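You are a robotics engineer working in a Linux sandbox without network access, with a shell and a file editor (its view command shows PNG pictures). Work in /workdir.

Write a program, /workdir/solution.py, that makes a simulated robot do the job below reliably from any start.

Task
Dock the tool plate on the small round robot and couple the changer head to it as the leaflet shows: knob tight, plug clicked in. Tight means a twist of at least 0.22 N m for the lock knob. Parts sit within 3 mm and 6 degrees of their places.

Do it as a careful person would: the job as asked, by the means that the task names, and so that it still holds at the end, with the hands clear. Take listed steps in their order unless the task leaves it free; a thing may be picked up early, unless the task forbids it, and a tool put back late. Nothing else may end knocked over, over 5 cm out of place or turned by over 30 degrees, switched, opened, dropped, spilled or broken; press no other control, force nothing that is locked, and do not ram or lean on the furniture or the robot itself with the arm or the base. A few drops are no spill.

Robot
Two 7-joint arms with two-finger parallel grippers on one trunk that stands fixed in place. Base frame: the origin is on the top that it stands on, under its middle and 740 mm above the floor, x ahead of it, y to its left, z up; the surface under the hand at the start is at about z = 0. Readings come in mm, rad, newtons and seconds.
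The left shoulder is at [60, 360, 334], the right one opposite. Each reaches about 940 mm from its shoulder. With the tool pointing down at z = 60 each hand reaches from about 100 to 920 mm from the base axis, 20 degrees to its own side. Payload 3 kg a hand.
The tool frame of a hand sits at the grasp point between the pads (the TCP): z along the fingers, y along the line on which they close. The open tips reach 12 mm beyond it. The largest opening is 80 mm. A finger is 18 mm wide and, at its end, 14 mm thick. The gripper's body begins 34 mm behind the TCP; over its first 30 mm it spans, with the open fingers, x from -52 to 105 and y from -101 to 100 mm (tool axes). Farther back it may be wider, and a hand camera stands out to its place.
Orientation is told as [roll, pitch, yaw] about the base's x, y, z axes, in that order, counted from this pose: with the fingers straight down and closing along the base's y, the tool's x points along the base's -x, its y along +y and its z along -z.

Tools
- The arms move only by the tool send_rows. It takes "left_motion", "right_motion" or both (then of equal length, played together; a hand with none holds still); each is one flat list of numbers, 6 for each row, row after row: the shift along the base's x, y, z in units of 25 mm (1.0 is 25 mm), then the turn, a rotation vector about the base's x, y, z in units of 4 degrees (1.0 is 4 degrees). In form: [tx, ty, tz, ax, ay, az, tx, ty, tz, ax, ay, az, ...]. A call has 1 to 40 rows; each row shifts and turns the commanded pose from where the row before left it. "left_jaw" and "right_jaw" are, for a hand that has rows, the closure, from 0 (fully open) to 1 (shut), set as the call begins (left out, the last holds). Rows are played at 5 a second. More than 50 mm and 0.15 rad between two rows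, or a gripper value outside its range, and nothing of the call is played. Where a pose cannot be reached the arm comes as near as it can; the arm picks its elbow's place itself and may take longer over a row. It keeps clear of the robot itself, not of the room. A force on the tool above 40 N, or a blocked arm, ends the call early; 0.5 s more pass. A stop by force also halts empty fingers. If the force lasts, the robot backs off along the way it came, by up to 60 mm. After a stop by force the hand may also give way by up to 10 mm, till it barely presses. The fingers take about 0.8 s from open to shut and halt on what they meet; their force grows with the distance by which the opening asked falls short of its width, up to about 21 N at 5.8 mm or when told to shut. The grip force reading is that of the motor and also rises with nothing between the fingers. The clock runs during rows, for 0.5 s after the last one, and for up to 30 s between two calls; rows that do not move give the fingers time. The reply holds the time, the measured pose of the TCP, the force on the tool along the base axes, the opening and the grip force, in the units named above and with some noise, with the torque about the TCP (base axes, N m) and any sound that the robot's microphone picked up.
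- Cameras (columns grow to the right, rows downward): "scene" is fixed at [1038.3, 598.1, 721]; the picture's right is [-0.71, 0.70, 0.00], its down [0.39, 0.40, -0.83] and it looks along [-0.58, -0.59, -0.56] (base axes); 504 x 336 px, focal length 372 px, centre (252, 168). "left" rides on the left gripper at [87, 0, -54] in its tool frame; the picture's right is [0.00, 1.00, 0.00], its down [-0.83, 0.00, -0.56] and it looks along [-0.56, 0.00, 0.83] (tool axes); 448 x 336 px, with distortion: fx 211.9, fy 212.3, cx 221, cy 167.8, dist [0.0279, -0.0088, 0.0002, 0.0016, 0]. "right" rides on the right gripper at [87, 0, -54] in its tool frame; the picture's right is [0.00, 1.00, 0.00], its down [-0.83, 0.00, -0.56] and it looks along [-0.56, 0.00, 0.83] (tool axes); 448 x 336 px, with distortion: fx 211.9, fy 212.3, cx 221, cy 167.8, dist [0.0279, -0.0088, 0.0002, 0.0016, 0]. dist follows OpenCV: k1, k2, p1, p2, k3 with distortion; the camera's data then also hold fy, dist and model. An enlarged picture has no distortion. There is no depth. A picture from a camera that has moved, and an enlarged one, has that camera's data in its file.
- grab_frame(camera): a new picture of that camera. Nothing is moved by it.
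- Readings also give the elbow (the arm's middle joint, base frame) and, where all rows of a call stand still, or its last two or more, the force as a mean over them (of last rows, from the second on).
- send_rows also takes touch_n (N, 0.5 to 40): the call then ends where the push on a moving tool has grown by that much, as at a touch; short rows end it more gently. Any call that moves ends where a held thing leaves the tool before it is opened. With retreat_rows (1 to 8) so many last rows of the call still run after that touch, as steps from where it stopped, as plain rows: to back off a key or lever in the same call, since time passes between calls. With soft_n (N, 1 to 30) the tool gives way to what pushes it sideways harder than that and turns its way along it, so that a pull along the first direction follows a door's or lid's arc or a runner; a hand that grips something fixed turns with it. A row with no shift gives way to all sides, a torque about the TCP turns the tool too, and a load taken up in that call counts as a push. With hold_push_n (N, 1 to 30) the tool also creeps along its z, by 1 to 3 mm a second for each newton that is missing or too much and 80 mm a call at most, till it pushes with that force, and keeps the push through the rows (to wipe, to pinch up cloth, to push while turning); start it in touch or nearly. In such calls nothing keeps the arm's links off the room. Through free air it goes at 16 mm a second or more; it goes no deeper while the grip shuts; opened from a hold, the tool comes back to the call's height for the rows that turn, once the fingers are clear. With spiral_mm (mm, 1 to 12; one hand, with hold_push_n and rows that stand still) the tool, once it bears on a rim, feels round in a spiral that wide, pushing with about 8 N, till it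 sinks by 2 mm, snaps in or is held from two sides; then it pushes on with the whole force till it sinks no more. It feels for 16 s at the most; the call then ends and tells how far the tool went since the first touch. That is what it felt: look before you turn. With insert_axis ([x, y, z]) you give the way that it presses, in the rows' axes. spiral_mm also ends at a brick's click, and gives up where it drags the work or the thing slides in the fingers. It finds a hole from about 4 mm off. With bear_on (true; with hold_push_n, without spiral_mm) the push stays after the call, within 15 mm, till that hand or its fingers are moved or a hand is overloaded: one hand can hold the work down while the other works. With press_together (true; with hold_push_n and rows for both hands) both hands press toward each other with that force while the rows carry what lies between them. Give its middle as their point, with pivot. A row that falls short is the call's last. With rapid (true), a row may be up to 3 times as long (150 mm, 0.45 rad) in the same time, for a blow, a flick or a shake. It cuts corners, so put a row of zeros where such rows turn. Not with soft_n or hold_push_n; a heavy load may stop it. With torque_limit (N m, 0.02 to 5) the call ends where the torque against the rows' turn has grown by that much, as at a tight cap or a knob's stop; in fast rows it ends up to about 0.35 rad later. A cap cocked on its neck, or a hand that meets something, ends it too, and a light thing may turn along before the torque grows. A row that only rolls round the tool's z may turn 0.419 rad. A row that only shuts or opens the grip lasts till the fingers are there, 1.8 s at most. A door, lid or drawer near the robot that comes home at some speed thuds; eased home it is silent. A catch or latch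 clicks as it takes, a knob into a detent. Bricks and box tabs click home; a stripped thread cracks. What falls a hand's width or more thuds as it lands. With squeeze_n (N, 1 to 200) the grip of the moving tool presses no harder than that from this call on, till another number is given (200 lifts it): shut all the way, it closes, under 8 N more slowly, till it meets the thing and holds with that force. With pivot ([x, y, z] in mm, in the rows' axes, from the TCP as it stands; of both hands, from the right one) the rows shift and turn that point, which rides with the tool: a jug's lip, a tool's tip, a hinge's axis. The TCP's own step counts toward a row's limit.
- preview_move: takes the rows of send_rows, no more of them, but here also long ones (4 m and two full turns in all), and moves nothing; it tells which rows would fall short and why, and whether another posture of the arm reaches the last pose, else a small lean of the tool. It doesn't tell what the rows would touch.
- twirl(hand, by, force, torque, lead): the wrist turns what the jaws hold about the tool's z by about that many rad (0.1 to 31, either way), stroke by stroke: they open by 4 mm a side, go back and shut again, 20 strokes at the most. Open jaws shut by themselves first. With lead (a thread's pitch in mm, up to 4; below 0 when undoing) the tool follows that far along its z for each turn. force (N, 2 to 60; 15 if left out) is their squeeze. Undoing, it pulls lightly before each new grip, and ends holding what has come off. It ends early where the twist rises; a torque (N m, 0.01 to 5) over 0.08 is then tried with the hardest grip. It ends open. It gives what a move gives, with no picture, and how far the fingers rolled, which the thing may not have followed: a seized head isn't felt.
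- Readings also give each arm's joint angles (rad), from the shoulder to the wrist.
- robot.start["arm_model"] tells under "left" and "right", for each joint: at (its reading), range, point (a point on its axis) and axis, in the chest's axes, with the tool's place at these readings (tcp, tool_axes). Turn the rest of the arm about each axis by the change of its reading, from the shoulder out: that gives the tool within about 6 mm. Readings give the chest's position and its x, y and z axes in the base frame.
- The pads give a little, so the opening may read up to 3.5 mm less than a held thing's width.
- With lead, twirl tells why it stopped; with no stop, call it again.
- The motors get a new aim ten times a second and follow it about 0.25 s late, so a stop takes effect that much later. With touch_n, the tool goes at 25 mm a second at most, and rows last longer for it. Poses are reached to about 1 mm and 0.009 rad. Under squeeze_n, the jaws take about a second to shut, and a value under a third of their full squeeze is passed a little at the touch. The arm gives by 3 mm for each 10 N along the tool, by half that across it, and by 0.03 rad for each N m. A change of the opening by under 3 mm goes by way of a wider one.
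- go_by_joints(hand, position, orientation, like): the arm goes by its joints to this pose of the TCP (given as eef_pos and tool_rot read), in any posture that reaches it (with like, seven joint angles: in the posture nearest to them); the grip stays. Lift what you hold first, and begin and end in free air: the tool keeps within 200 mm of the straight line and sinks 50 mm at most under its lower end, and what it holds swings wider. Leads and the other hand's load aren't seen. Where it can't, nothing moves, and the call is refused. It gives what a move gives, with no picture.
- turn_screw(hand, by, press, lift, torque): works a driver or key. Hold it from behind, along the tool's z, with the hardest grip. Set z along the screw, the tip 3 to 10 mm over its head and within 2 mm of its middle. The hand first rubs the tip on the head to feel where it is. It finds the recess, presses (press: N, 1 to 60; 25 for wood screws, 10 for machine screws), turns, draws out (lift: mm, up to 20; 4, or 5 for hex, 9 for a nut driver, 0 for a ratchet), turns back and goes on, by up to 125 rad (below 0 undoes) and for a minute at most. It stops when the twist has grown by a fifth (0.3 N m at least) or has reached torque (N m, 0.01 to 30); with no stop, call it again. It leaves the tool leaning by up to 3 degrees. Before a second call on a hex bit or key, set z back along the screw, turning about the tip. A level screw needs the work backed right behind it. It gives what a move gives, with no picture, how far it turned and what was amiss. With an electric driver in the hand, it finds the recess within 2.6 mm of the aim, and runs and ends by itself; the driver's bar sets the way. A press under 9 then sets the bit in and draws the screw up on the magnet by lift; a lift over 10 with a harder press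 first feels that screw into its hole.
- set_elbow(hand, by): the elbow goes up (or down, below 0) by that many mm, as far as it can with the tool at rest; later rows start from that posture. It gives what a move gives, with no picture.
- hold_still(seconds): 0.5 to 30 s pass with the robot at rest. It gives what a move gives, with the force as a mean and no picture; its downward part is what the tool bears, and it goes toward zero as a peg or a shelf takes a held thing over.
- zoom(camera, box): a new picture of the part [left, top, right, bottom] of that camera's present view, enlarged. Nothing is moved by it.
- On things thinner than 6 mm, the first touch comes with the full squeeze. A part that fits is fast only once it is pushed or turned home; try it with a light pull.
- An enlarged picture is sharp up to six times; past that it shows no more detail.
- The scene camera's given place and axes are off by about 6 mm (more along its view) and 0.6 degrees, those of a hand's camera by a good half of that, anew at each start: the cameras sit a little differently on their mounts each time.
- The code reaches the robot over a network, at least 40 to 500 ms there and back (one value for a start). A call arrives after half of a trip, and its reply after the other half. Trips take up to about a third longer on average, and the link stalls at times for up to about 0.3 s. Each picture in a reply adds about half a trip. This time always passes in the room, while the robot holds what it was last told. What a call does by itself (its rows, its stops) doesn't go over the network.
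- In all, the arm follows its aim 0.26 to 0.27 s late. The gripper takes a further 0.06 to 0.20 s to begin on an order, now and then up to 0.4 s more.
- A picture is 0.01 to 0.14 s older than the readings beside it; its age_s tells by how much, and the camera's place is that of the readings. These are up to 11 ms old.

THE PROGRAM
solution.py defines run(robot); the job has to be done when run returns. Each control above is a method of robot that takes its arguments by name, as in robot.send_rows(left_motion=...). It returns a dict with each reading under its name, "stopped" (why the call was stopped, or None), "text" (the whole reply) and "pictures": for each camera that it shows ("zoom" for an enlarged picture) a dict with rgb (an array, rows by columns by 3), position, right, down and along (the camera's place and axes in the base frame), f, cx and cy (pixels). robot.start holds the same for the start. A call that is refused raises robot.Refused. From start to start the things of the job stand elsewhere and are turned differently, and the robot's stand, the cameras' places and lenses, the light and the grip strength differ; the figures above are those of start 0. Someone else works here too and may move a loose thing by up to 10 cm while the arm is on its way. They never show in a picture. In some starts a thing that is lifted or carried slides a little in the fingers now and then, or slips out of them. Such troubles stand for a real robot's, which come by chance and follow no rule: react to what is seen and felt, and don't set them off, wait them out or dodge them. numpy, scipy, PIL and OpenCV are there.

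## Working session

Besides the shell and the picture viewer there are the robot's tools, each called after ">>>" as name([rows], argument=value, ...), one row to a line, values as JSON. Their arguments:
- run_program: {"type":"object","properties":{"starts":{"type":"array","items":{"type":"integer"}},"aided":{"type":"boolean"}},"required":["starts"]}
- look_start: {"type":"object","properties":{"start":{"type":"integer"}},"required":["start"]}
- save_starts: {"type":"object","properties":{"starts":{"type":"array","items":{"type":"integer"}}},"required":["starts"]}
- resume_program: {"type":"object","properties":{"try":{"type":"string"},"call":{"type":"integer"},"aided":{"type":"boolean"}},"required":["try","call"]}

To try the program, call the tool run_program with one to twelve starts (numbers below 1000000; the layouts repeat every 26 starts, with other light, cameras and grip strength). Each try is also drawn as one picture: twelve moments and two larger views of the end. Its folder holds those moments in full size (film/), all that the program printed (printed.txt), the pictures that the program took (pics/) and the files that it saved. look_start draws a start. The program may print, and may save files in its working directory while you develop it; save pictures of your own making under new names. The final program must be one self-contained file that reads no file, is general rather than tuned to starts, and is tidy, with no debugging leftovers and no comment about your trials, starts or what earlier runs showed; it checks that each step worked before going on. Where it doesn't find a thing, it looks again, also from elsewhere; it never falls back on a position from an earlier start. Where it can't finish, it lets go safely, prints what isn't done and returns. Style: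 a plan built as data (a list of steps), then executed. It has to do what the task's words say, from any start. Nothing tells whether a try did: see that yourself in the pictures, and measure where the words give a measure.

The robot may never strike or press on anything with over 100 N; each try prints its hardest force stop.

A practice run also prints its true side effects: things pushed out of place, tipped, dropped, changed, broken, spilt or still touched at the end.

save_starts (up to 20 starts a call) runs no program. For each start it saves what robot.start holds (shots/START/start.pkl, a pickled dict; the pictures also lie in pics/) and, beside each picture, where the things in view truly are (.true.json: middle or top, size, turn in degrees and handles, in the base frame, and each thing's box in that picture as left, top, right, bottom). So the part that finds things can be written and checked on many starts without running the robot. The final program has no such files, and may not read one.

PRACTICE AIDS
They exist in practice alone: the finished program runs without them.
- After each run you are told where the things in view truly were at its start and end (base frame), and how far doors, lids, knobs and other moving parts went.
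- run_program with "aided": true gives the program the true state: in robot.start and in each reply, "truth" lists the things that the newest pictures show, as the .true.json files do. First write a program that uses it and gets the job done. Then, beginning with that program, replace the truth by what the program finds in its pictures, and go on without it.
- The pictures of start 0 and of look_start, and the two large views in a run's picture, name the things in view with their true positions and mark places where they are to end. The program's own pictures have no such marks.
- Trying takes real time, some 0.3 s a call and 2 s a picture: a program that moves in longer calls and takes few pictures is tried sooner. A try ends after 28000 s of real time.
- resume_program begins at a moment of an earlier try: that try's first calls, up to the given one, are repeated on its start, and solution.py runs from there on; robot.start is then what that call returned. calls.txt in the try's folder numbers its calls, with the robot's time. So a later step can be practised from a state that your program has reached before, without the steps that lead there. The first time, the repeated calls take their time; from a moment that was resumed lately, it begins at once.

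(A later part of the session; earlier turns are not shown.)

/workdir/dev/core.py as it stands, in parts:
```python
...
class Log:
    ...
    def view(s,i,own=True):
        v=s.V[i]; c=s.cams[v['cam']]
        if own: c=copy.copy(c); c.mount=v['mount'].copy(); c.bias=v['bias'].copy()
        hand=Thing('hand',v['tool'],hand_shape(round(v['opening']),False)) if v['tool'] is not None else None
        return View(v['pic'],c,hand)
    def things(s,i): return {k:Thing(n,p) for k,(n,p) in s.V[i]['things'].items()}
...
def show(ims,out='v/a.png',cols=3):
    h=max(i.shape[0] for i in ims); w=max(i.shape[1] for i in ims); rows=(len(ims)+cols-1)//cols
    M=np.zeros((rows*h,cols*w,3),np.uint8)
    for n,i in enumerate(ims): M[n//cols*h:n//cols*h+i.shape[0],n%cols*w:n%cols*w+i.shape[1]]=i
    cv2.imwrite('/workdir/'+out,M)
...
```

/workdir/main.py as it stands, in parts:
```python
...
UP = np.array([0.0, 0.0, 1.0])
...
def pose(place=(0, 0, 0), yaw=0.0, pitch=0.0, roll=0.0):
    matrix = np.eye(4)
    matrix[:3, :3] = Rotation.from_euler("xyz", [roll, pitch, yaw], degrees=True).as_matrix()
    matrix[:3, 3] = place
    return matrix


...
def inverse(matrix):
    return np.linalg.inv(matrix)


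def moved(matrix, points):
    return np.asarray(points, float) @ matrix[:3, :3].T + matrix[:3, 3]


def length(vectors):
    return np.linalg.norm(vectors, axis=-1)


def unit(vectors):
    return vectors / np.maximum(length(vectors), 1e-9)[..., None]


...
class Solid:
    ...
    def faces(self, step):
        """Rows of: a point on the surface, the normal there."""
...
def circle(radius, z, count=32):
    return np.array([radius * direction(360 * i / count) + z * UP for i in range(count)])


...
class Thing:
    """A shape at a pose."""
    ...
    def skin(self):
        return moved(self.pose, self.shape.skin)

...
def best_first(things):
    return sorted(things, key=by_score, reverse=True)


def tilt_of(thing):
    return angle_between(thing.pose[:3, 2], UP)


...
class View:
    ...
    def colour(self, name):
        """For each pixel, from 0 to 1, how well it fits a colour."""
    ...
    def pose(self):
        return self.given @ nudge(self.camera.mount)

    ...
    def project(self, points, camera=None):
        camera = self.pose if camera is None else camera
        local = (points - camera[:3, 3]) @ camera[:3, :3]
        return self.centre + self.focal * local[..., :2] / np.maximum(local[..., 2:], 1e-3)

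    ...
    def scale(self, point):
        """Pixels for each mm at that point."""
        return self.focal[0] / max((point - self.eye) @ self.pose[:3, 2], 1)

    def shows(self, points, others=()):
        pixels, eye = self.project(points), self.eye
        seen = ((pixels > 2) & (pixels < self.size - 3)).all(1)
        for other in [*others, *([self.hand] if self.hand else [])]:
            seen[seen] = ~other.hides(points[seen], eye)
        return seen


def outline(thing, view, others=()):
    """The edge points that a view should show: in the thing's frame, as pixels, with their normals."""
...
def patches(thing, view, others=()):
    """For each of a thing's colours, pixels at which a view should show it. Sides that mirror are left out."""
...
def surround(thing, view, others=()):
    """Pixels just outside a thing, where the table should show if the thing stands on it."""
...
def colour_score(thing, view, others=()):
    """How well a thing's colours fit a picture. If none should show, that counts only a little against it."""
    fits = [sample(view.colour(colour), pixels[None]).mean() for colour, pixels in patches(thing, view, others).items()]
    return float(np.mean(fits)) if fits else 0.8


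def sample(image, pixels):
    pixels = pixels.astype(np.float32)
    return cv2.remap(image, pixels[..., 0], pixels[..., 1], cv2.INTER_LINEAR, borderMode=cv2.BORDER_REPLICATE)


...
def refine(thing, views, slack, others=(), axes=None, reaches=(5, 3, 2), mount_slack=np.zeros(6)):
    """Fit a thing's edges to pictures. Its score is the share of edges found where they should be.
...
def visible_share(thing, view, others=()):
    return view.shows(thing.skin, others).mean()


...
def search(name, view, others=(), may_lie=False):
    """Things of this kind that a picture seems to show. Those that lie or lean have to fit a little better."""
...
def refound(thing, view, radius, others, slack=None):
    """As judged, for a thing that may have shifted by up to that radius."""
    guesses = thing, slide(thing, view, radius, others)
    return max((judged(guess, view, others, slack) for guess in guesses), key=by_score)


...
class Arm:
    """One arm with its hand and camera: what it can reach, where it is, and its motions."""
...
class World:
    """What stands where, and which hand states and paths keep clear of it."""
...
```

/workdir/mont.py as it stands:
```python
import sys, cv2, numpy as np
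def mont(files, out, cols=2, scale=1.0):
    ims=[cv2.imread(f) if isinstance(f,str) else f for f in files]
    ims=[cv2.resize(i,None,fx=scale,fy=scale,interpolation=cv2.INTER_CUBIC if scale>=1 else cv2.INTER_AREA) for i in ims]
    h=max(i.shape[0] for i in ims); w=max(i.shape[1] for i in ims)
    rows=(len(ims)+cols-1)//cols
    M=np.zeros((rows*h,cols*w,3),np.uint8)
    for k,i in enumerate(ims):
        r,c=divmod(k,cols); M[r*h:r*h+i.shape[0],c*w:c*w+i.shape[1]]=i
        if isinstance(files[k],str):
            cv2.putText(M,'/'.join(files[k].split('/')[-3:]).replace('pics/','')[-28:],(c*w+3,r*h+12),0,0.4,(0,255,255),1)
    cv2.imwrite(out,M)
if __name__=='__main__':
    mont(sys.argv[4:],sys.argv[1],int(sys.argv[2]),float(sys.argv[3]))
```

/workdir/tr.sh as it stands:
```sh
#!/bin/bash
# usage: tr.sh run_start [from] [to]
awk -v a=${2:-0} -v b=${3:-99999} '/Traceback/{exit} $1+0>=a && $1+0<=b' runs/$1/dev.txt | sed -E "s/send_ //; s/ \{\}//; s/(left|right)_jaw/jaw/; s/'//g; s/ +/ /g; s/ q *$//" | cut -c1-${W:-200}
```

>>> run_program(starts=[24,50,76,102], aided=true)

```text
start 24: the program ran to its end; ended at 998 s after 552 calls; force stops 0; side effects: none; picture: runs/035_start24/film.png
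truly, at the start (base frame, mm): blue rest post middle [190.0, 79.0, 25.0], turned 4.0 degrees; orange rest post middle [520.0, 284.0, 25.0], turned -35.0 degrees; oval tool plate middle [205.0, -219.0, 27.0], turned 7.0 degrees; guide pin middle [145.0, 9.0, 18.0], turned -146.0 degrees; guide pin middle [422.0, 102.0, 6.0], turned -12.0 degrees; changer head middle [501.0, -307.0, 13.0], turned 19.0 degrees; lock knob middle [529.0, 176.0, 9.0], turned -14.0 degrees; code plug middle [403.0, 333.0, 22.0], turned 162.0 degrees; leaflet middle [709.0, 272.0, 133.0], turned -101.0 degrees; small round robot middle [430.0, -50.0, 50.0], turned -90.0 degrees; peg holder middle [405.0, 197.0, 9.0], turned -93.0 degrees
truly, at the end (base frame, mm): blue rest post middle [430.0, -12.0, 113.0], turned -123.0 degrees; orange rest post middle [430.0, -88.0, 113.0], turned -105.0 degrees; oval tool plate middle [430.0, -50.0, 151.0], turned -89.0 degrees; changer head middle [430.0, -48.0, 153.0], turned -89.0 degrees; lock knob middle [430.0, -50.0, 175.0], turned -130.0 degrees; code plug middle [431.0, -114.0, 178.0], turned -121.0 degrees; small round robot middle [430.0, -50.0, 50.0], turned -90.0 degrees; peg holder middle [405.0, 197.0, 9.0], turned -93.0 degrees; leaflet middle [711.0, 271.0, 133.0], turned -101.0 degrees
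blue post: done
orange post: done
plate: done
pin 1: done
pin 2: the pin 2 is not where it was
pin 2: the pin 2 is not where it was
pin 2: the pin 2 is not where it was
pin 2: the pin 2 is not where it was
pin 2: stopped in row 10 (left hand): the force on the tool changed by as much as was asked; the commanded pose now lies on the row's line, as far along as the tool got
pin 2: the pin 2 is not where it was
pin 2: the pin 2 is not where it was
pin 2: done
head: done
knob: tightened with 0.35 N m
knob: done
plug: done
The job is done.
cpu 113 s 279 MB

start 50: the program ran to its end; ended at 777 s after 483 calls; force stops 0; side effects: none; picture: runs/035_start50/film.png
truly, at the start (base frame, mm): blue rest post middle [190.0, 79.0, 25.0], turned 4.0 degrees; orange rest post middle [520.0, 284.0, 25.0], turned -35.0 degrees; oval tool plate middle [205.0, -219.0, 27.0], turned 7.0 degrees; changer head middle [501.0, -307.0, 13.0], turned 19.0 degrees; lock knob middle [529.0, 176.0, 9.0], turned -14.0 degrees; code plug middle [403.0, 333.0, 22.0], turned 162.0 degrees; leaflet middle [709.0, 272.0, 133.0], turned -101.0 degrees; small round robot middle [430.0, -50.0, 50.0], turned -90.0 degrees; peg holder middle [405.0, 197.0, 9.0], turned -93.0 degrees
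truly, at the end (base frame, mm): orange rest post middle [430.0, -88.0, 113.0], turned -102.0 degrees; oval tool plate middle [430.0, -49.0, 151.0], turned -89.0 degrees; changer head middle [430.0, -47.0, 153.0], turned -89.0 degrees; lock knob middle [430.0, -49.0, 175.0], turned -131.0 degrees; code plug middle [431.0, -113.0, 178.0], turned -121.0 degrees; small round robot middle [430.0, -50.0, 50.0], turned -90.0 degrees; peg holder middle [405.0, 197.0, 9.0], turned -93.0 degrees; leaflet middle [709.0, 272.0, 133.0], turned -101.0 degrees
blue post: done
orange post: done
plate: done
pin 1: done
pin 2: the pin 2 is not where it was
pin 2: the pin 2 is not where it was
pin 2: done
head: done
knob: tightened with 0.36 N m
knob: done
plug: done
The job is done.
cpu 86 s 289 MB

start 76: the program ran to its end; ended at 998 s after 491 calls; force stops 0; side effects: none; picture: runs/035_start76/film.png
truly, at the start (base frame, mm): blue rest post middle [190.0, 79.0, 25.0], turned 4.0 degrees; orange rest post middle [520.0, 284.0, 25.0], turned -35.0 degrees; oval tool plate middle [205.0, -219.0, 27.0], turned 7.0 degrees; guide pin middle [145.0, 9.0, 18.0], turned -146.0 degrees; guide pin middle [422.0, 102.0, 6.0], turned -12.0 degrees; changer head middle [501.0, -307.0, 13.0], turned 19.0 degrees; lock knob middle [529.0, 176.0, 9.0], turned -14.0 degrees; code plug middle [403.0, 333.0, 22.0], turned 162.0 degrees; leaflet middle [709.0, 272.0, 133.0], turned -101.0 degrees; peg holder middle [405.0, 197.0, 9.0], turned -93.0 degrees; small round robot middle [430.0, -50.0, 50.0], turned -90.0 degrees
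truly, at the end (base frame, mm): blue rest post middle [430.0, -12.0, 113.0], turned 123.0 degrees; orange rest post middle [430.0, -88.0, 113.0], turned -51.0 degrees; oval tool plate middle [430.0, -49.0, 151.0], turned -89.0 degrees; guide pin middle [445.0, -69.0, 146.0], turned -34.0 degrees; changer head middle [429.0, -47.0, 153.0], turned -90.0 degrees; lock knob middle [430.0, -49.0, 175.0], turned -119.0 degrees; code plug middle [429.0, -114.0, 178.0], turned -107.0 degrees; small round robot middle [430.0, -50.0, 50.0], turned -90.0 degrees; peg holder middle [405.0, 197.0, 9.0], turned -93.0 degrees; leaflet middle [709.0, 272.0, 133.0], turned -101.0 degrees
blue post: the blue post has left the fingers
blue post: done
orange post: done
plate: done
pin 1: done
pin 2: the pin 2 is not where it was
pin 2: the pin 2 is not where it was
pin 2: done
head: done
knob: tightened with 0.36 N m
knob: done
plug: done
The job is done.
cpu 89 s 283 MB

start 102: the program ran to its end; ended at 1119 s after 656 calls; force stops 0; side effects: none; picture: runs/035_start102/film.png
truly, at the start (base frame, mm): blue rest post middle [190.0, 79.0, 25.0], turned 4.0 degrees; orange rest post middle [520.0, 284.0, 25.0], turned -35.0 degrees; oval tool plate middle [205.0, -219.0, 27.0], turned 7.0 degrees; guide pin middle [145.0, 9.0, 18.0], turned -146.0 degrees; guide pin middle [422.0, 102.0, 6.0], turned -12.0 degrees; changer head middle [501.0, -307.0, 13.0], turned 19.0 degrees; lock knob middle [529.0, 176.0, 9.0], turned -14.0 degrees; code plug middle [403.0, 333.0, 22.0], turned 162.0 degrees; small round robot middle [430.0, -50.0, 50.0], turned -90.0 degrees; leaflet middle [709.0, 272.0, 133.0], turned -101.0 degrees; peg holder middle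 [405.0, 197.0, 9.0], turned -93.0 degrees
truly, at the end (base frame, mm): blue rest post middle [430.0, -12.0, 113.0], turned -168.0 degrees; orange rest post middle [430.0, -88.0, 113.0], turned -59.0 degrees; oval tool plate middle [430.0, -50.0, 151.0], turned -89.0 degrees; guide pin middle [446.0, -70.0, 146.0], turned -55.0 degrees; changer head middle [430.0, -48.0, 153.0], turned -89.0 degrees; lock knob middle [430.0, -50.0, 175.0], turned -87.0 degrees; code plug middle [432.0, -114.0, 178.0], turned -107.0 degrees; small round robot middle [430.0, -50.0, 50.0], turned -90.0 degrees; peg holder middle [405.0, 197.0, 9.0], turned -93.0 degrees; leaflet middle [713.0, 271.0, 133.0], turned -101.0 degrees
blue post: the blue post has left the fingers
blue post: done
orange post: done
plate: the plate is not where it was
plate: done
pin 1: the pin 1 has left the fingers
pin 1: the fingers did not close on the pin 1
pin 1: done
pin 2: the pin 2 is not where it was
pin 2: the pin 2 is out of reach
pin 2: the pin 2 has moved
pin 2: the pin 2 is out of reach
pin 2: done
head: the head has left the fingers
head: the head has left the fingers
head: the head has left the fingers
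head: done
knob: tightened with 0.35 N m
knob: done
plug: done
The job is done.
cpu 124 s 285 MB
```

```bash
cd /workdir; for s in 24 50 76 102; do echo "== $s"; W=1200 ./tr.sh 035_start$s | grep "=> prepare" | sed -E 's/.*(holder[^;]*);.*orange[^;]*;/\1/'; W=150 ./tr.sh 035_start$s | grep -E "=> note_leaf" | tail -1; W=130 ./tr.sh 035_start$s | sed -n '/set_in pin 2/,/set_in head/p' | grep -E "=> inspect|TROUBLE (set_in)|=> look_again|set_down|=> approach" | sed -E 's/ cpu.*//' | awk '/NOT THERE/{n++; next} {if(n) printf "   [%d x not there]\n", n; n=0; print}'; done
```

```text
== 24
holder@[404.7, 196.3, 0.0] y86.9 t0.0 s0.92 pin@[145.3, 8.0, -0.0] y0.0 t0.0 s0.96; pin@[581.6, -267.1, -0.0] y0.0 t0.0 s0.61 cpu 10.8
 70.6 => note_leaflet leaflet@[711.3, 279.7, 0.0] y-101.1 t0.0 s0.58 cpu 0.0
 259.7 => approach right c61 [582.0, -267.0, 27.0, 45.0, 0.0] w12 dTrue
 259.7 TROUBLE set_in the pin 2 is not where it was
   [21 x not there]
 372.4 => inspect pin@[424.9, 114.9, 6.0] y-11.6 t90.0 s0.61
 385.3 => approach right c163 [421.0, 97.0, 17.0, 93.0, 30.0] w19.096862223441917 dFalse
 385.3 => look_again pin@[425.9, 119.3, 6.0] y-11.7 t90.0 s0.94
 390.1 => look_again pin@[425.9, 119.3, 6.0] y-11.7 t90.0 s0.94
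 394.8 set_down pin 2
 400.4 => approach right c26 [225.0, 137.0, 18.0, 105.0, 30.0] wNone dTrue
 419.9 => inspect pin@[223.8, 156.8, 6.0] y13.2 t90.0 s0.61
 426.6 => approach right c34 [230.0, 129.0, 17.0, 103.0, -25.0] w12 dTrue
 426.6 => look_again pin@[221.4, 155.4, 6.0] y16.0 t90.0 s0.81
 431.3 TROUBLE set_in the pin 2 is not where it was
   [3 x not there]
 464.6 => inspect pin@[376.0, 174.9, 18.0] y0.0 t0.0 s0.51
 468.7 => approach left c25 [376.0, 175.0, 46.0, -60.0, 0.0] w12 dTrue
 468.7 TROUBLE set_in the pin 2 is not where it was
   [1 x not there]
 483.2 => inspect pin@[380.3, 222.8, 18.0] y0.0 t0.0 s0.61
 487.1 => approach left c27 [380.0, 223.0, 46.0, -60.0, 0.0] w12 dTrue
 487.1 TROUBLE set_in the pin 2 is not where it was
   [2 x not there]
 504.0 => inspect pin@[616.4, 297.1, 6.0] y168.9 t90.0 s0.62
 508.3 => approach left c158 [613.0, 316.0, 15.0, -11.0, -10.0] w36.0 dFalse
 508.3 => look_again pin@[619.2, 309.2, 6.0] y169.7 t90.0 s0.55
 513.2 TROUBLE set_in stopped in row 10 (left hand): the force on the tool changed by as much as was asked; the commanded pose now
 519.5 => approach left c167 [616.0, 328.0, 17.0, -10.0, -30.0] w36.0 dFalse
 519.5 TROUBLE set_in the pin 2 is not where it was
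   [11 x not there]
 593.2 => inspect pin@[379.1, 221.9, 18.0] y0.0 t0.0 s0.52
 597.3 => approach left c27 [379.0, 222.0, 45.0, -30.0, 0.0] w12 dTrue
 597.3 TROUBLE set_in the pin 2 is not where it was
   [11 x not there]
 645.8 => inspect pin@[220.1, 154.4, 6.0] y16.3 t90.0 s0.70
 649.1 => approach left c27 [228.0, 126.0, 17.0, -74.0, 36.0] w12 dTrue
 649.1 => look_again pin@[220.8, 154.4, 6.0] y16.1 t90.0 s0.66
 653.7 => look_again pin@[220.5, 155.0, 6.0] y15.7 t90.0 s0.55
 667.7 => approach left c16 [456.0, -71.0, 158.0, -179.0, -54.0] wNone dTrue
== 50
holder@[404.2, 197.2, 0.0] y87.0 t0.0 s0.93 pin@[144.6, 8.9, -0.0] y0.0 t0.0 s0.96; pin@[581.8, -268.0, -0.0] y0.0 t0.0 s0.66 cpu 12.6
 62.4 => note_leaflet leaflet@[708.1, 271.8, 0.0] y-101.3 t0.0 s0.58 cpu 0.0
 214.4 => approach right c63 [582.0, -268.0, 27.0, 45.0, 0.0] w12 dTrue
 214.4 TROUBLE set_in the pin 2 is not where it was
   [35 x not there]
 343.2 => inspect pin@[426.3, 245.7, 18.0] y0.0 t0.0 s0.51
 345.8 => approach left c22 [426.0, 246.0, 45.0, -30.0, 0.0] w12 dTrue
 345.8 TROUBLE set_in the pin 2 is not where it was
   [5 x not there]
 375.9 => inspect pin@[426.1, 120.0, 6.0] y-11.5 t90.0 s0.99
 385.6 => approach left c158 [423.0, 102.0, 17.0, 94.0, 30.0] w19.096862223441917 dFalse
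 385.6 => look_again pin@[425.6, 120.0, 6.0] y-11.4 t90.0 s0.89
 389.3 => look_again pin@[425.6, 120.0, 6.0] y-11.4 t90.0 s0.89
 393.5 set_down pin 2
 406.8 => approach left c12 [242.0, 146.0, 17.0, -195.0, 30.0] wNone dTrue
 413.6 => set_down
 427.5 => inspect pin@[223.0, 150.8, 6.0] y75.5 t90.0 s0.74
 430.5 => approach left c28 [251.0, 143.0, 17.0, -15.0, 30.0] w12 dTrue
 430.5 => look_again pin@[223.4, 150.8, 6.0] y75.6 t90.0 s0.76
 434.2 => look_again pin@[223.3, 151.0, 6.0] y75.5 t90.0 s0.85
 445.9 => approach left c17 [457.0, -73.0, 157.0, -194.0, -60.0] wNone dTrue
== 76
holder@[404.6, 195.6, 0.0] y87.1 t0.0 s0.92 pin@[145.2, 7.5, 0.0] y0.0 t0.0 s0.95; pin@[581.5, -268.9, -0.0] y0.0 t0.0 s0.60 cpu 11.5
 90.3 => note_leaflet leaflet@[708.7, 271.2, 0.0] y-101.4 t0.0 s0.64 cpu 0.0
 315.3 => approach right c63 [581.0, -269.0, 27.0, 45.0, 0.0] w12 dTrue
 315.3 TROUBLE set_in the pin 2 is not where it was
   [32 x not there]
 509.3 => inspect pin@[377.4, 172.0, 18.0] y0.0 t0.0 s0.65
 512.9 => approach left c24 [377.0, 172.0, 45.0, -60.0, 0.0] w12 dTrue
 512.9 TROUBLE set_in the pin 2 is not where it was
 524.5 => inspect pin@[425.6, 119.6, 6.0] y-11.7 t90.0 s0.98
 535.5 => approach left c168 [423.0, 91.0, 17.0, 93.0, 30.0] w19.096862223441917 dFalse
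 535.5 => look_again pin@[425.7, 119.4, 6.0] y-11.9 t90.0 s0.92
 541.6 => look_again pin@[425.7, 119.4, 6.0] y-11.9 t90.0 s0.92
 548.2 set_down pin 2
 563.2 => approach left c11 [251.0, 143.0, 17.0, -195.0, 30.0] wNone dTrue
 570.8 => set_down
 586.8 => inspect pin@[223.2, 150.2, 6.0] y74.0 t90.0 s0.94
 591.2 => approach left c31 [252.0, 142.0, 17.0, -16.0, 36.0] w12 dTrue
 591.2 => look_again pin@[223.2, 150.1, 6.0] y74.1 t90.0 s0.87
 596.2 => look_again pin@[223.1, 150.3, 6.0] y74.1 t90.0 s0.79
 609.7 => approach left c16 [454.0, -70.0, 158.0, -180.0, -54.0] wNone dTrue
== 102
holder@[405.8, 197.8, -0.0] y86.9 t0.0 s0.88 pin@[144.7, 9.5, 0.0] y0.0 t0.0 s0.90; pin@[581.8, -269.6, -0.0] y0.0 t0.0 s0.56 cpu 11.6
 74.0 => note_leaflet leaflet@[710.6, 271.4, -0.0] y-101.4 t0.0 s0.72 cpu 0.0
 390.6 => approach right c65 [582.0, -270.0, 27.0, 45.0, 0.0] w12 dTrue
 390.6 TROUBLE set_in the pin 2 is not where it was
   [18 x not there]
 498.5 => inspect pin@[581.3, 116.5, 6.0] y-11.3 t90.0 s0.64
 498.5 => approach NONE of 0
 498.5 TROUBLE set_in the pin 2 is out of reach
   [2 x not there]
 516.2 => inspect pin@[604.3, 239.2, 6.0] y-10.2 t90.0 s0.58
 520.7 => approach left c158 [594.0, 223.0, 15.0, -10.0, -10.0] w36.0 dFalse
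 520.7 => look_again pin@[607.6, 247.8, 6.0] y-11.2 t90.0 s0.53
 525.3 => look_again pin@[610.9, 242.1, 6.0] y-10.8 t90.0 s0.53
 525.3 TROUBLE set_in the pin 2 has moved
 528.9 => approach NONE of 0
 528.9 TROUBLE set_in the pin 2 is out of reach
   [19 x not there]
 633.2 => inspect pin@[426.0, 120.3, 6.0] y-11.5 t90.0 s0.89
 641.8 => approach left c157 [422.0, 103.0, 17.0, 93.0, 30.0] w19.096862223441917 dFalse
 641.8 => look_again pin@[425.8, 119.8, 6.0] y-11.6 t90.0 s0.62
 646.2 => look_again pin@[425.8, 119.8, 6.0] y-11.6 t90.0 s0.62
 650.6 set_down pin 2
 664.3 => approach left c12 [240.0, 147.0, 18.0, -195.0, 30.0] wNone dTrue
 686.6 => inspect pin@[222.5, 149.4, 6.0] y75.5 t90.0 s0.60
 690.4 => approach left c33 [251.0, 142.0, 17.0, -14.0, 36.0] w12 dTrue
 690.4 => look_again pin@[222.9, 150.0, 6.0] y74.4 t90.0 s0.61
 694.8 => look_again pin@[222.7, 151.3, 6.0] y75.7 t90.0 s0.87
 707.7 => approach left c16 [458.0, -69.0, 158.0, -179.0, -54.0] wNone dTrue
```

```bash
cd /workdir; ls runs/*/log.pkl | wc -l; cat > dev/b1.py <<'E'
import os; os.environ['OMP_NUM_THREADS']='1'; os.environ['OPENBLAS_NUM_THREADS']='1'
exec(open('/workdir/dev/core.py').read())
import re
cv2.setNumThreads(1)
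def pin_views(run):
    out=[]; key=None
    for l in open('/workdir/runs/%s/dev.txt'%run):
        m=re.search(r'(?:set_in|screw_on|click_in|fetch) (.*)$',l)
        if m and 'TROUBLE' not in l and '=>' not in l: key=m.group(1).strip()
        m=re.search(r' pic (\d+) (left|right)',l)
        if m and key and key.startswith('pin'): out.append((int(m.group(1)),key))
    return out
if __name__=='__main__':
    todo=[]
    for f in sorted(glob.glob('runs/*/log.pkl')):
        run=f.split('/')[1]
        if int(run[:3])<13: continue
        pv=pin_views(run)
        if len(pv)>10: todo.append((run,len(pv)))
    print(todo)
E
python3 dev/b1.py
```

```text
142
[('013_start10', 27), ('013_start11', 14), ('013_start2', 13), ('013_start4', 18), ('014_start33', 15), ('015_start36', 13), ('015_start57', 15), ('016_start59', 11), ('016_start62', 13), ('017_start81', 17), ('022_start88', 13), ('024_start112', 23), ('032_start215', 11), ('035_start102', 89), ('035_start24', 96), ('035_start50', 67), ('035_start76', 61)]
```

```bash
cd /workdir; cat > dev/b2.py <<'E'
__name__='x'; exec(open('/workdir/dev/b1.py').read())
half=int(sys.argv[1]); runs=[['035_start102','035_start50','013_start10','013_start11','013_start2','014_start33','015_start36','022_start88'],['035_start24','035_start76','013_start4','015_start57','016_start62','017_start81','024_start112','032_start215']][half]
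D=[]
for run in runs:
    L=Log(run)
    if 'things' not in L.V[0]: continue
    fx=World([Arm(L.r,s,dict(L.L['start'])) for s in('left','right')]).fixtures
    for i,key in pin_views(run):
        tag=L.V[i]['tag'].split('/')[-1]
        if tag not in('inspect','find','survey','look_again'): continue
        v=L.view(i); T=L.things(i); old=T.pop(key,None); oth=list(T.values())+fx
        pins=[x for x in L.V[i]['truth'] or [] if 'pin' in x['name']]
        F=[f for f in search('pin',v,oth,True) if f.score>.3] if tag!='look_again' else ([refound(old,v,14,oth)] if old else [])
        K=[]
        for f in best_first(F):
            if all(length(f.middle-k.middle)>5 or abs(tilt_of(f)-tilt_of(k))>20 for k in K): K.append(f)
        for f in K:
            near=[x for x in pins if length(f.middle-x['centre'])<25]
            lab=0 if not near else 1 if any(length(f.middle-x['centre'])<5 and abs(x['tilt']-tilt_of(f))<20 for x in near) else 2
            D.append(dict(run=run,i=i,key=key,tag=tag,pose=f.pose,score=f.score,lab=lab))
        for x in pins:
            if x['centre'][2]>130 or any(o.name=='pin' and length(o.middle-x['centre'])<10 for o in oth): continue
            G=[Thing('pin',pose(x['centre'],x['yaw'],0,s*x['tilt'])@pose((0,0,-18))) for s in (1,-1)]
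            if visible_share(G[0],v,oth)>.55:
                f=max((refound(g,v,4,oth) for g in G),key=by_score); D.append(dict(run=run,i=i,key=key,tag=tag,pose=f.pose,score=f.score,lab=3))
    pickle.dump(D,open('dev/pinset%d.pkl'%half,'wb')); print(run,len(D),flush=True)
E
(python3 dev/b2.py 0 > /tmp/b0.txt 2>&1 &); timeout 560 python3 dev/b2.py 1; cat /tmp/b0.txt
```

```text
035_start24 488
035_start76 702
013_start4 769
015_start57 773
016_start62 822
017_start81 949
024_start112 1052
032_start215 1064
035_start102 391
035_start50 617
013_start10 1071
013_start11 1101
013_start2 1139
```

```bash
cd /workdir; sleep 45; cat /tmp/b0.txt | tail -1; cat > dev/b3.py <<'E'
__name__='x'; exec(open('/workdir/dev/b1.py').read())
D=sum((pickle.load(open('dev/pinset%d.pkl'%h,'rb')) for h in (0,1)),[])
LG={}
def ctx(d,cache={}):
    if d['run'] not in LG: LG[d['run']]=Log(d['run'])
    k=(d['run'],d['i'])
    if k not in cache:
        cache.clear(); L=LG[d['run']]; T=L.things(d['i']); T.pop(d['key'],None); cache[k]=(L.view(d['i']),list(T.values()))
    return (Thing('pin',d['pose'],score=d['score']),*cache[k])
def crop(d,label,size=130):
    t,v,o=ctx(d); s=v.scale(t.middle); c=v.project(t.middle); k=size/(60*s)
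    M=np.array([[k,0,size/2-k*c[0]],[0,k,size/2-k*c[1]]]); im=cv2.warpAffine(v.rgb[...,::-1].astype(np.uint8),M,(size,size),flags=cv2.INTER_CUBIC)
    px=outline(t,v,o)[1][::4]
    for u in px@M[:,:2].T+M[:,2]: cv2.circle(im,(int(u[0]),int(u[1])),0,(0,255,0),-1)
    cv2.putText(im,label,(2,10),0,.35,(0,255,255),1); return im
E
cat > dev/b4.py <<'E'
exec(open('/workdir/dev/b3.py').read())
import collections
print(collections.Counter((d['tag'],d['lab']) for d in D))
def parts(d):
    t,v,o=ctx(d); e=refine(t,[v],[.01,.01,0,0,0,0],o,reaches=(2,)).score; a=surround(t,v,o)
    return '%.2f e%.0f c%.0f s%.0f'%(d['score'],e*100,100*colour_score(t,v,o),100*sample(v.colour('table'),a[None]).mean() if len(a) else -1)
T=sorted([d for d in D if d['lab']==3],key=lambda d:d['score']); F=sorted([d for d in D if d['lab']==0],key=lambda d:-d['score'])
print(np.percentile([d['score'] for d in T],[5,10,25,50,75]))
show([crop(d,parts(d)) for d in T[:39]+F[:39]],cols=13)
E
python3 dev/b4.py
```

```text
022_start88 1266
Counter({('find', 0): 1248, ('survey', 0): 338, ('inspect', 0): 192, ('look_again', 1): 101, ('look_again', 3): 99, ('find', 2): 78, ('find', 1): 63, ('find', 3): 63, ('inspect', 1): 41, ('inspect', 3): 41, ('inspect', 2): 39, ('look_again', 0): 15, ('survey', 2): 8, ('survey', 3): 3, ('survey', 1): 1})
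[0.60838182 0.64586067 0.71355142 0.79668301 0.86659092]
```

View /workdir/v/a.png

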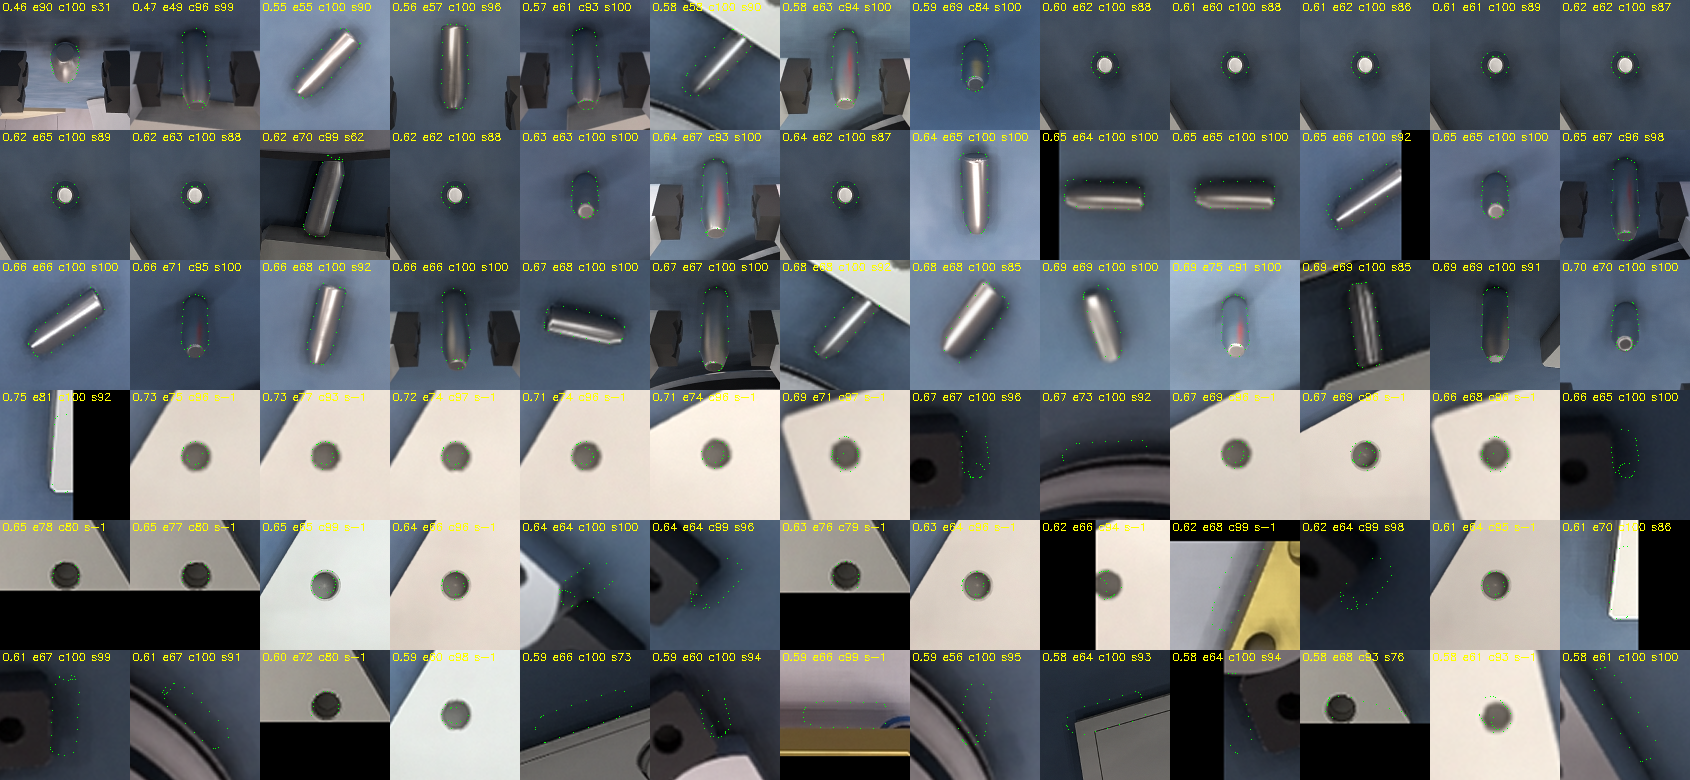

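```bash
cd /workdir; cat > dev/b5.py <<'E'
exec(open('/workdir/dev/b3.py').read())
for d in D:
    t,v,o=ctx(d); pts=t.skin; pts=moved(t.pose,t.shape.faces[:,:3]); pts=pts[v.shows(pts,[t,*o])]
    d['z']=t.skin[:,2].min(); d['tilt']=tilt_of(t); d['vis']=visible_share(t,v,o); d['inpic']=visible_share(t,v,[]); d['scale']=v.scale(t.middle)
    if len(pts)<4: d.update(tinge=0,gleam=0,nt=0,warm=0); continue
    px=v.project(pts)[None]; hull=cv2.convexHull(px[0].astype(np.float32))[:,0]; m=np.zeros(v.rgb.shape[:2],np.uint8); cv2.fillConvexPoly(m,hull.round().astype(np.int32),1)
    k=max(1,int(d['scale']*1.5)); inner=cv2.erode(m,np.ones((2*k+1,)*2))>0
    if inner.sum()<3: inner=m>0
    ring=(cv2.dilate(m,np.ones((4*k+5,)*2))>0)&~(cv2.dilate(m,np.ones((2*k+1,)*2))>0)
    if 'c' not in v.maps: v.maps['c']=v.chroma
    c=v.maps['c']; lum=np.log(v.rgb.mean(2)+8)
    d['tinge']=np.percentile(length(c[inner]),80); d['warm']=np.percentile((c[inner]@(1,-1)),80); d['gleam']=np.percentile(lum[inner],90)-np.median(lum[ring]); d['spread']=np.ptp(np.percentile(lum[inner],[8,92]))
    P=patches(t,v,o).get('steel'); d['nt']=1-sample(v.colour('table'),P[None]).mean() if P is not None else 0
    d['warm2']=np.percentile(sample(c,P[None])[0]@(1,-1),85) if P is not None else 0
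    ax=moved(t.pose,np.linspace(4,35,16)[:,None]*UP); ax=ax[v.shows(ax,o)]
    d['axis']=np.percentile(sample(c,v.project(ax)[None])[0]@(1,-1),80) if len(ax) else 0
    d['axism']=np.mean(sample(c,v.project(ax)[None])[0]@(1,-1)) if len(ax) else 0
pickle.dump(D,open('dev/pinfeat.pkl','wb'))
for nm,sel in (('true stand',lambda d:d['lab']==3 and d['tilt']<20 and d['z']<5),('true lying',lambda d:d['lab']==3 and d['tilt']>20 and d['z']<5),('true up',lambda d:d['lab']==3 and d['z']>5),('false stand',lambda d:d['lab']==0 and d['tilt']<20 and d['z']<5),('false lying',lambda d:d['lab']==0 and d['tilt']>20 and d['z']<5),('false up stand',lambda d:d['lab']==0 and d['tilt']<20 and d['z']>5),('false up lying',lambda d:d['lab']==0 and d['tilt']>20 and d['z']>5)):
    S=[d for d in D if sel(d)]; print(nm,len(S))
    for f in ('score','warm','warm2','axis','axism','gleam','nt') if S else (): print('    %-6s'%f,np.percentile([d.get(f,0) for d in S],[0,5,25,50,75,90,97,100]).round(2))
E
python3 dev/b5.py
```

```text
true stand 108
    score  [0.47 0.61 0.71 0.77 0.84 0.91 0.96 0.97]
    warm   [-0.01  0.05  0.2   0.33  0.39  0.42  0.43  0.47]
    warm2  [-0.    0.04  0.19  0.26  0.31  0.38  0.42  0.56]
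    axis   [0.03 0.08 0.19 0.31 0.41 0.42 0.43 0.73]
    axism  [0.01 0.05 0.09 0.14 0.41 0.42 0.43 0.49]
    gleam  [-0.29 -0.03  0.13  0.34  0.77  1.12  1.15  1.16]
    nt     [0.05 0.1  0.23 0.34 0.43 0.51 0.62 0.91]
true lying 98
    score  [0.46 0.64 0.71 0.82 0.88 0.96 0.98 0.99]
    warm   [0.33 0.36 0.41 0.42 0.44 0.45 0.46 0.47]
    warm2  [0.31 0.36 0.4  0.42 0.44 0.45 0.47 0.47]
    axis   [0.31 0.34 0.39 0.42 0.44 0.46 0.46 0.47]
    axism  [0.29 0.33 0.36 0.4  0.42 0.44 0.45 0.47]
    gleam  [0.29 0.56 0.67 0.78 0.96 1.11 1.32 1.44]
    nt     [0.39 0.65 0.75 0.83 0.93 0.98 1.   1.  ]
true up 0
false stand 383
    score  [0.23 0.31 0.34 0.4  0.45 0.49 0.55 0.67]
    warm   [-0.02  0.01  0.05  0.07  0.17  0.42  0.45  0.58]
    warm2  [-0.01  0.01  0.05  0.09  0.23  0.41  0.45  0.47]
    axis   [-0.05  0.    0.04  0.06  0.12  0.37  0.45  0.95]
    axism  [-0.06 -0.01  0.03  0.05  0.1   0.15  0.42  0.46]
    gleam  [-0.21 -0.12 -0.07 -0.01  0.09  0.55  0.66  0.95]
    nt     [0.   0.   0.02 0.11 0.21 0.4  0.92 1.  ]
false lying 617
    score  [0.   0.31 0.35 0.4  0.46 0.51 0.57 0.67]
    warm   [-0.04  0.    0.03  0.06  0.1   0.44  0.45  0.48]
    warm2  [-0.04  0.    0.04  0.08  0.19  0.44  0.45  0.47]
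    axis   [-0.04 -0.    0.03  0.05  0.09  0.38  0.43  0.47]
    axism  [-0.06 -0.01  0.02  0.04  0.07  0.37  0.42  0.47]
    gleam  [-0.28 -0.17 -0.09 -0.05  0.04  0.55  0.64  0.85]
    nt     [0.   0.   0.01 0.07 0.22 0.63 0.74 1.  ]
false up stand 264
    score  [0.16 0.3  0.33 0.39 0.47 0.56 0.66 0.73]
    warm   [-0.01  0.36  0.46  0.48  0.49  0.51  0.51  0.89]
    warm2  [-0.01  0.3   0.45  0.48  0.49  0.51  0.52  0.58]
    axis   [-0.02  0.37  0.45  0.46  0.48  0.51  0.51  0.94]
    axism  [-0.02  0.29  0.45  0.46  0.47  0.49  0.5   0.83]
    gleam  [-0.95 -0.69 -0.11  0.01  0.02  0.63  0.74  0.86]
    nt     [0.   0.42 1.   1.   1.   1.   1.   1.  ]
false up lying 529
    score  [0.3  0.31 0.34 0.38 0.43 0.5  0.55 0.75]
    warm   [0.01 0.32 0.44 0.46 0.47 0.49 0.51 0.53]
    warm2  [0.06 0.33 0.44 0.46 0.48 0.5  0.51 0.61]
    axis   [-0.    0.3   0.44  0.45  0.47  0.49  0.52  0.54]
    axism  [-0.01  0.25  0.4   0.44  0.45  0.46  0.48  0.49]
    gleam  [-0.57 -0.04  0.01  0.02  0.1   0.62  0.74  0.95]
    nt     [0.05 0.69 0.94 1.   1.   1.   1.   1.  ]
```

```bash
cd /workdir; cat > dev/b6.py <<'E'
exec(open('/workdir/dev/b3.py').read())
D=pickle.load(open('dev/pinfeat.pkl','rb'))
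for d in D:
    t,v,o=ctx(d); f=t.shape.faces
    sel=((f[:,3:]*unit(moved(inverse(t.pose),v.eye)-f[:,:3])).sum(1)>.35)&(f[:,3:]@t.pose[2,:3]>.7)
    p=moved(t.pose,f[sel,:3]); p=p[v.shows(p,[t,*o])] if len(p) else p
    for c in('not table','grey'): d[c]=sample(v.colour(c),v.project(p)[None]).mean() if len(p)>3 else -1
pickle.dump(D,open('dev/pinfeat.pkl','wb'))
for nm,sel in (('true stand near',lambda d:d['lab']==3 and d['tilt']<20 and d['scale']>1.5),('true stand far',lambda d:d['lab']==3 and d['tilt']<20 and d['scale']<1.5),('true lying',lambda d:d['lab']==3 and d['tilt']>20 and d['z']<5),('false stand',lambda d:d['lab']==0 and d['tilt']<20 and d['z']<5),('false lying',lambda d:d['lab']==0 and d['tilt']>20 and d['z']<5)):
    S=[d for d in D if sel(d)]; print(nm,len(S))
    for f in ('not table','grey') if S else (): print('    %-9s'%f,np.percentile([d.get(f,0) for d in S],[0,2,5,10,25,50,75,90,97,100]).round(2))
T=sorted([d for d in D if d['lab']==3],key=lambda d:d['not table'])
for d in D: d['new']=(d['score']+.06*(d['tilt']>20))*(.2+.8*np.clip(d['not table']/.7,0,1))-.06*(d['tilt']>20)-.25*(d['tilt']<20 and d['z']>5)
F=sorted([d for d in D if d['lab']==0],key=lambda d:-d['new'])
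print([sum(d[k]>x for d in F) for k in('score','new') for x in(.33,.45,.5)])
show([crop(d,'%.2f nt%.2f g%.2f'%(d['score'],d['not table'],d['grey'])) for d in T[:13]]+[crop(d,'%.2f %s v%.2f'%(d['new'],d['tag'][:4],d['vis'])) for d in F[:52]],cols=13)
E
python3 dev/b6.py
```

```text
true stand near 80
    not table [-1. -1. -1.  1.  1.  1.  1.  1.  1.  1.]
    grey      [-1. -1. -1.  1.  1.  1.  1.  1.  1.  1.]
true stand far 28
    not table [1. 1. 1. 1. 1. 1. 1. 1. 1. 1.]
    grey      [1. 1. 1. 1. 1. 1. 1. 1. 1. 1.]
true lying 98
    not table [-1.    0.74  0.9   0.94  0.99  1.    1.    1.    1.    1.  ]
    grey      [-1.    0.71  0.85  0.91  0.98  1.    1.    1.    1.    1.  ]
false stand 383
    not table [-1.    0.    0.    0.    0.    0.08  0.85  1.    1.    1.  ]
    grey      [-1.    0.    0.    0.    0.    0.01  0.76  1.    1.    1.  ]
false lying 617
    not table [-1.    0.    0.    0.    0.    0.03  0.25  0.98  1.    1.  ]
    grey      [-1.    0.    0.    0.    0.    0.01  0.2   0.97  1.    1.  ]
[np.int64(1474), np.int64(461), np.int64(218), np.int64(659), np.int64(204), np.int64(77)]
```

View /workdir/v/a.png

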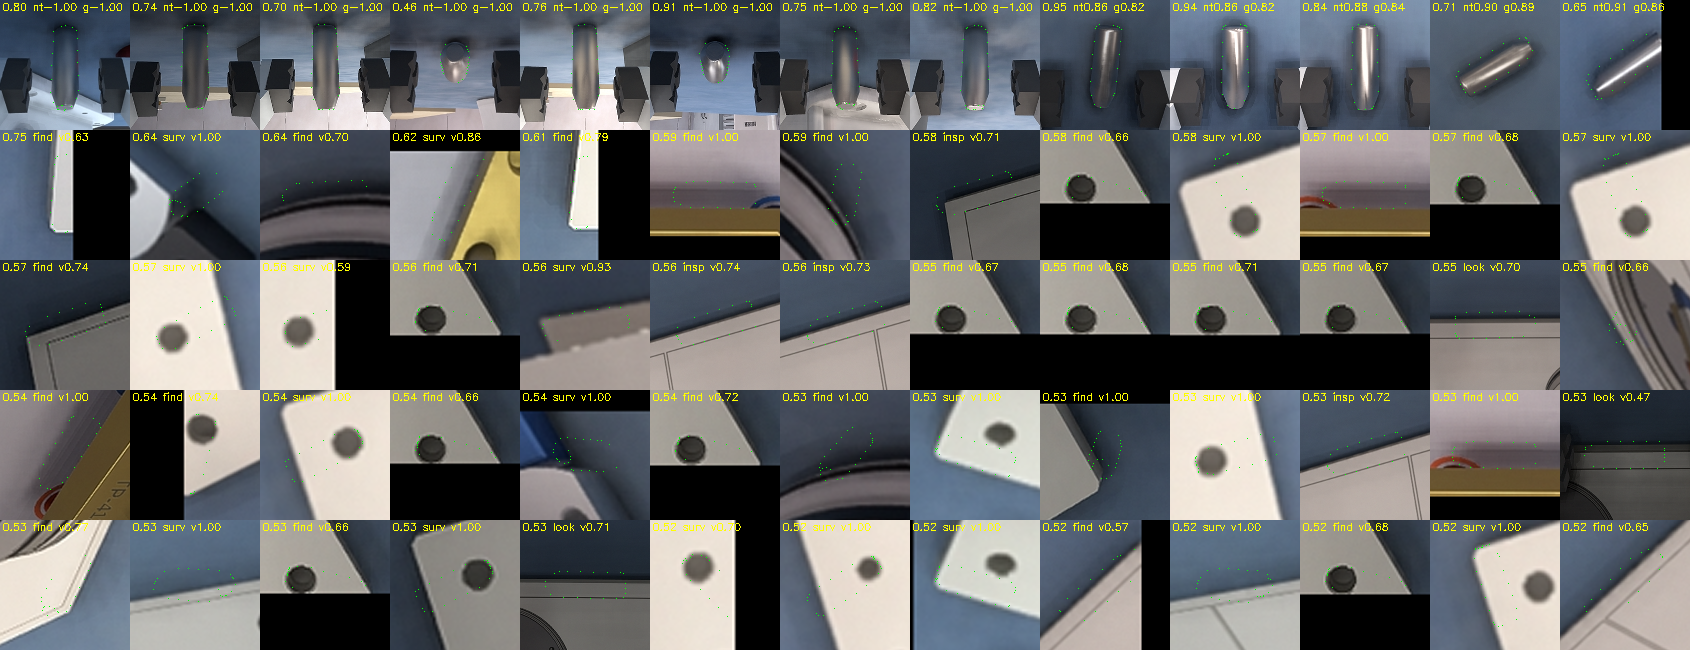

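```bash
cd /workdir; cat > dev/b7.py <<'E'
exec(open('/workdir/dev/b3.py').read())
D=pickle.load(open('dev/pinfeat.pkl','rb'))
for d in D:
    t,v,o=ctx(d); f=t.shape.faces
    cos=(f[:,3:]*unit(moved(inverse(t.pose),v.eye)-f[:,:3])).sum(1); up=f[:,3:]@t.pose[2,:3]
    P=moved(t.pose,f[:,:3]); lum=np.log(sample(v.rgb,v.project(P)[None])[0].mean(1)+8)
    top=(cos>.35)&(up>.7); rim=np.abs(cos)<.5
    for q in (60,75,85): d['g%d'%q]=np.percentile(lum[top],80)-np.percentile(lum[rim],q) if top.sum()>3 and rim.sum()>3 else np.nan
pickle.dump(D,open('dev/pinfeat.pkl','wb'))
for nm,sel in (('true stand near',lambda d:d['lab']in(1,3) and d['tilt']<20 and d['scale']>1.5),('true stand far',lambda d:d['lab']in(1,3) and d['tilt']<20 and d['scale']<1.5),('true lying',lambda d:d['lab']in(1,3) and d['tilt']>20 and d['z']<5 and d['tag']!='look_again'),('false stand',lambda d:d['lab']==0 and d['tilt']<20 and d['z']<5 and d['grey']>.6),('false lying',lambda d:d['lab']==0 and d['tilt']>20 and d['z']<5 and d['grey']>.6),('false up stand',lambda d:d['lab']==0 and d['tilt']<20 and d['z']>5),('false up lying',lambda d:d['lab']==0 and d['tilt']>20 and d['z']>5)):
    S=[d for d in D if sel(d)]; print(nm,len(S))
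    for f in ('g60','g75','g85') if S else (): print('    %-9s'%f,np.nanpercentile([d.get(f,0) for d in S],[0,2,5,10,25,50,75,90,97,100]).round(2))
E
python3 dev/b7.py
```

```text
true stand near 160
    g60       [-0.47 -0.25 -0.05  0.06  0.26  0.45  0.79  1.27  1.32  1.34]
    g75       [-0.54 -0.31 -0.11  0.    0.18  0.37  0.66  1.25  1.3   1.31]
    g85       [-0.6  -0.36 -0.16 -0.07  0.07  0.29  0.57  1.23  1.27  1.3 ]
true stand far 56
    g60       [0.69 0.73 0.79 0.84 0.98 1.3  1.33 1.35 1.37 1.38]
    g75       [0.61 0.63 0.68 0.75 0.86 1.27 1.3  1.32 1.34 1.35]
    g85       [0.5  0.54 0.61 0.62 0.67 1.25 1.28 1.3  1.31 1.31]
true lying 128
    g60       [0.18 0.22 0.31 0.44 0.55 0.68 0.8  0.89 0.95 1.  ]
    g75       [-0.21  0.04  0.14  0.18  0.39  0.58  0.74  0.84  0.9   0.97]
    g85       [-0.49 -0.32 -0.23  0.05  0.23  0.53  0.69  0.78  0.87  0.96]
false stand 107
    g60       [-0.38 -0.35 -0.25 -0.16  0.01  0.28  0.59  0.71  0.77  0.79]
    g75       [-0.49 -0.43 -0.32 -0.24 -0.03  0.06  0.22  0.48  0.63  0.72]
    g85       [-0.54 -0.45 -0.36 -0.31 -0.06  0.    0.03  0.09  0.5   0.7 ]
false lying 107
    g60       [-0.07 -0.07 -0.02  0.02  0.1   0.23  0.26  0.38  0.6   0.74]
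    g75       [-0.2  -0.14 -0.09 -0.04  0.01  0.06  0.08  0.11  0.16  0.42]
    g85       [-0.32 -0.21 -0.14 -0.09 -0.02  0.    0.02  0.03  0.07  0.18]
false up stand 264
    g60       [-1.37 -1.16 -1.11 -1.06 -0.85 -0.42  0.    0.11  0.64  0.82]
    g75       [-1.38 -1.22 -1.12 -1.07 -0.91 -0.56 -0.    0.01  0.05  0.71]
    g85       [-1.38 -1.23 -1.12 -1.07 -0.92 -0.65 -0.01  0.01  0.03  0.19]
false up lying 529
    g60       [-0.25 -0.13 -0.02 -0.    0.    0.01  0.02  0.03  0.05  0.89]
    g75       [-0.8  -0.25 -0.11 -0.01 -0.    0.    0.01  0.01  0.02  0.23]
    g85       [-0.91 -0.33 -0.19 -0.03 -0.01 -0.   -0.    0.    0.01  0.05]
```

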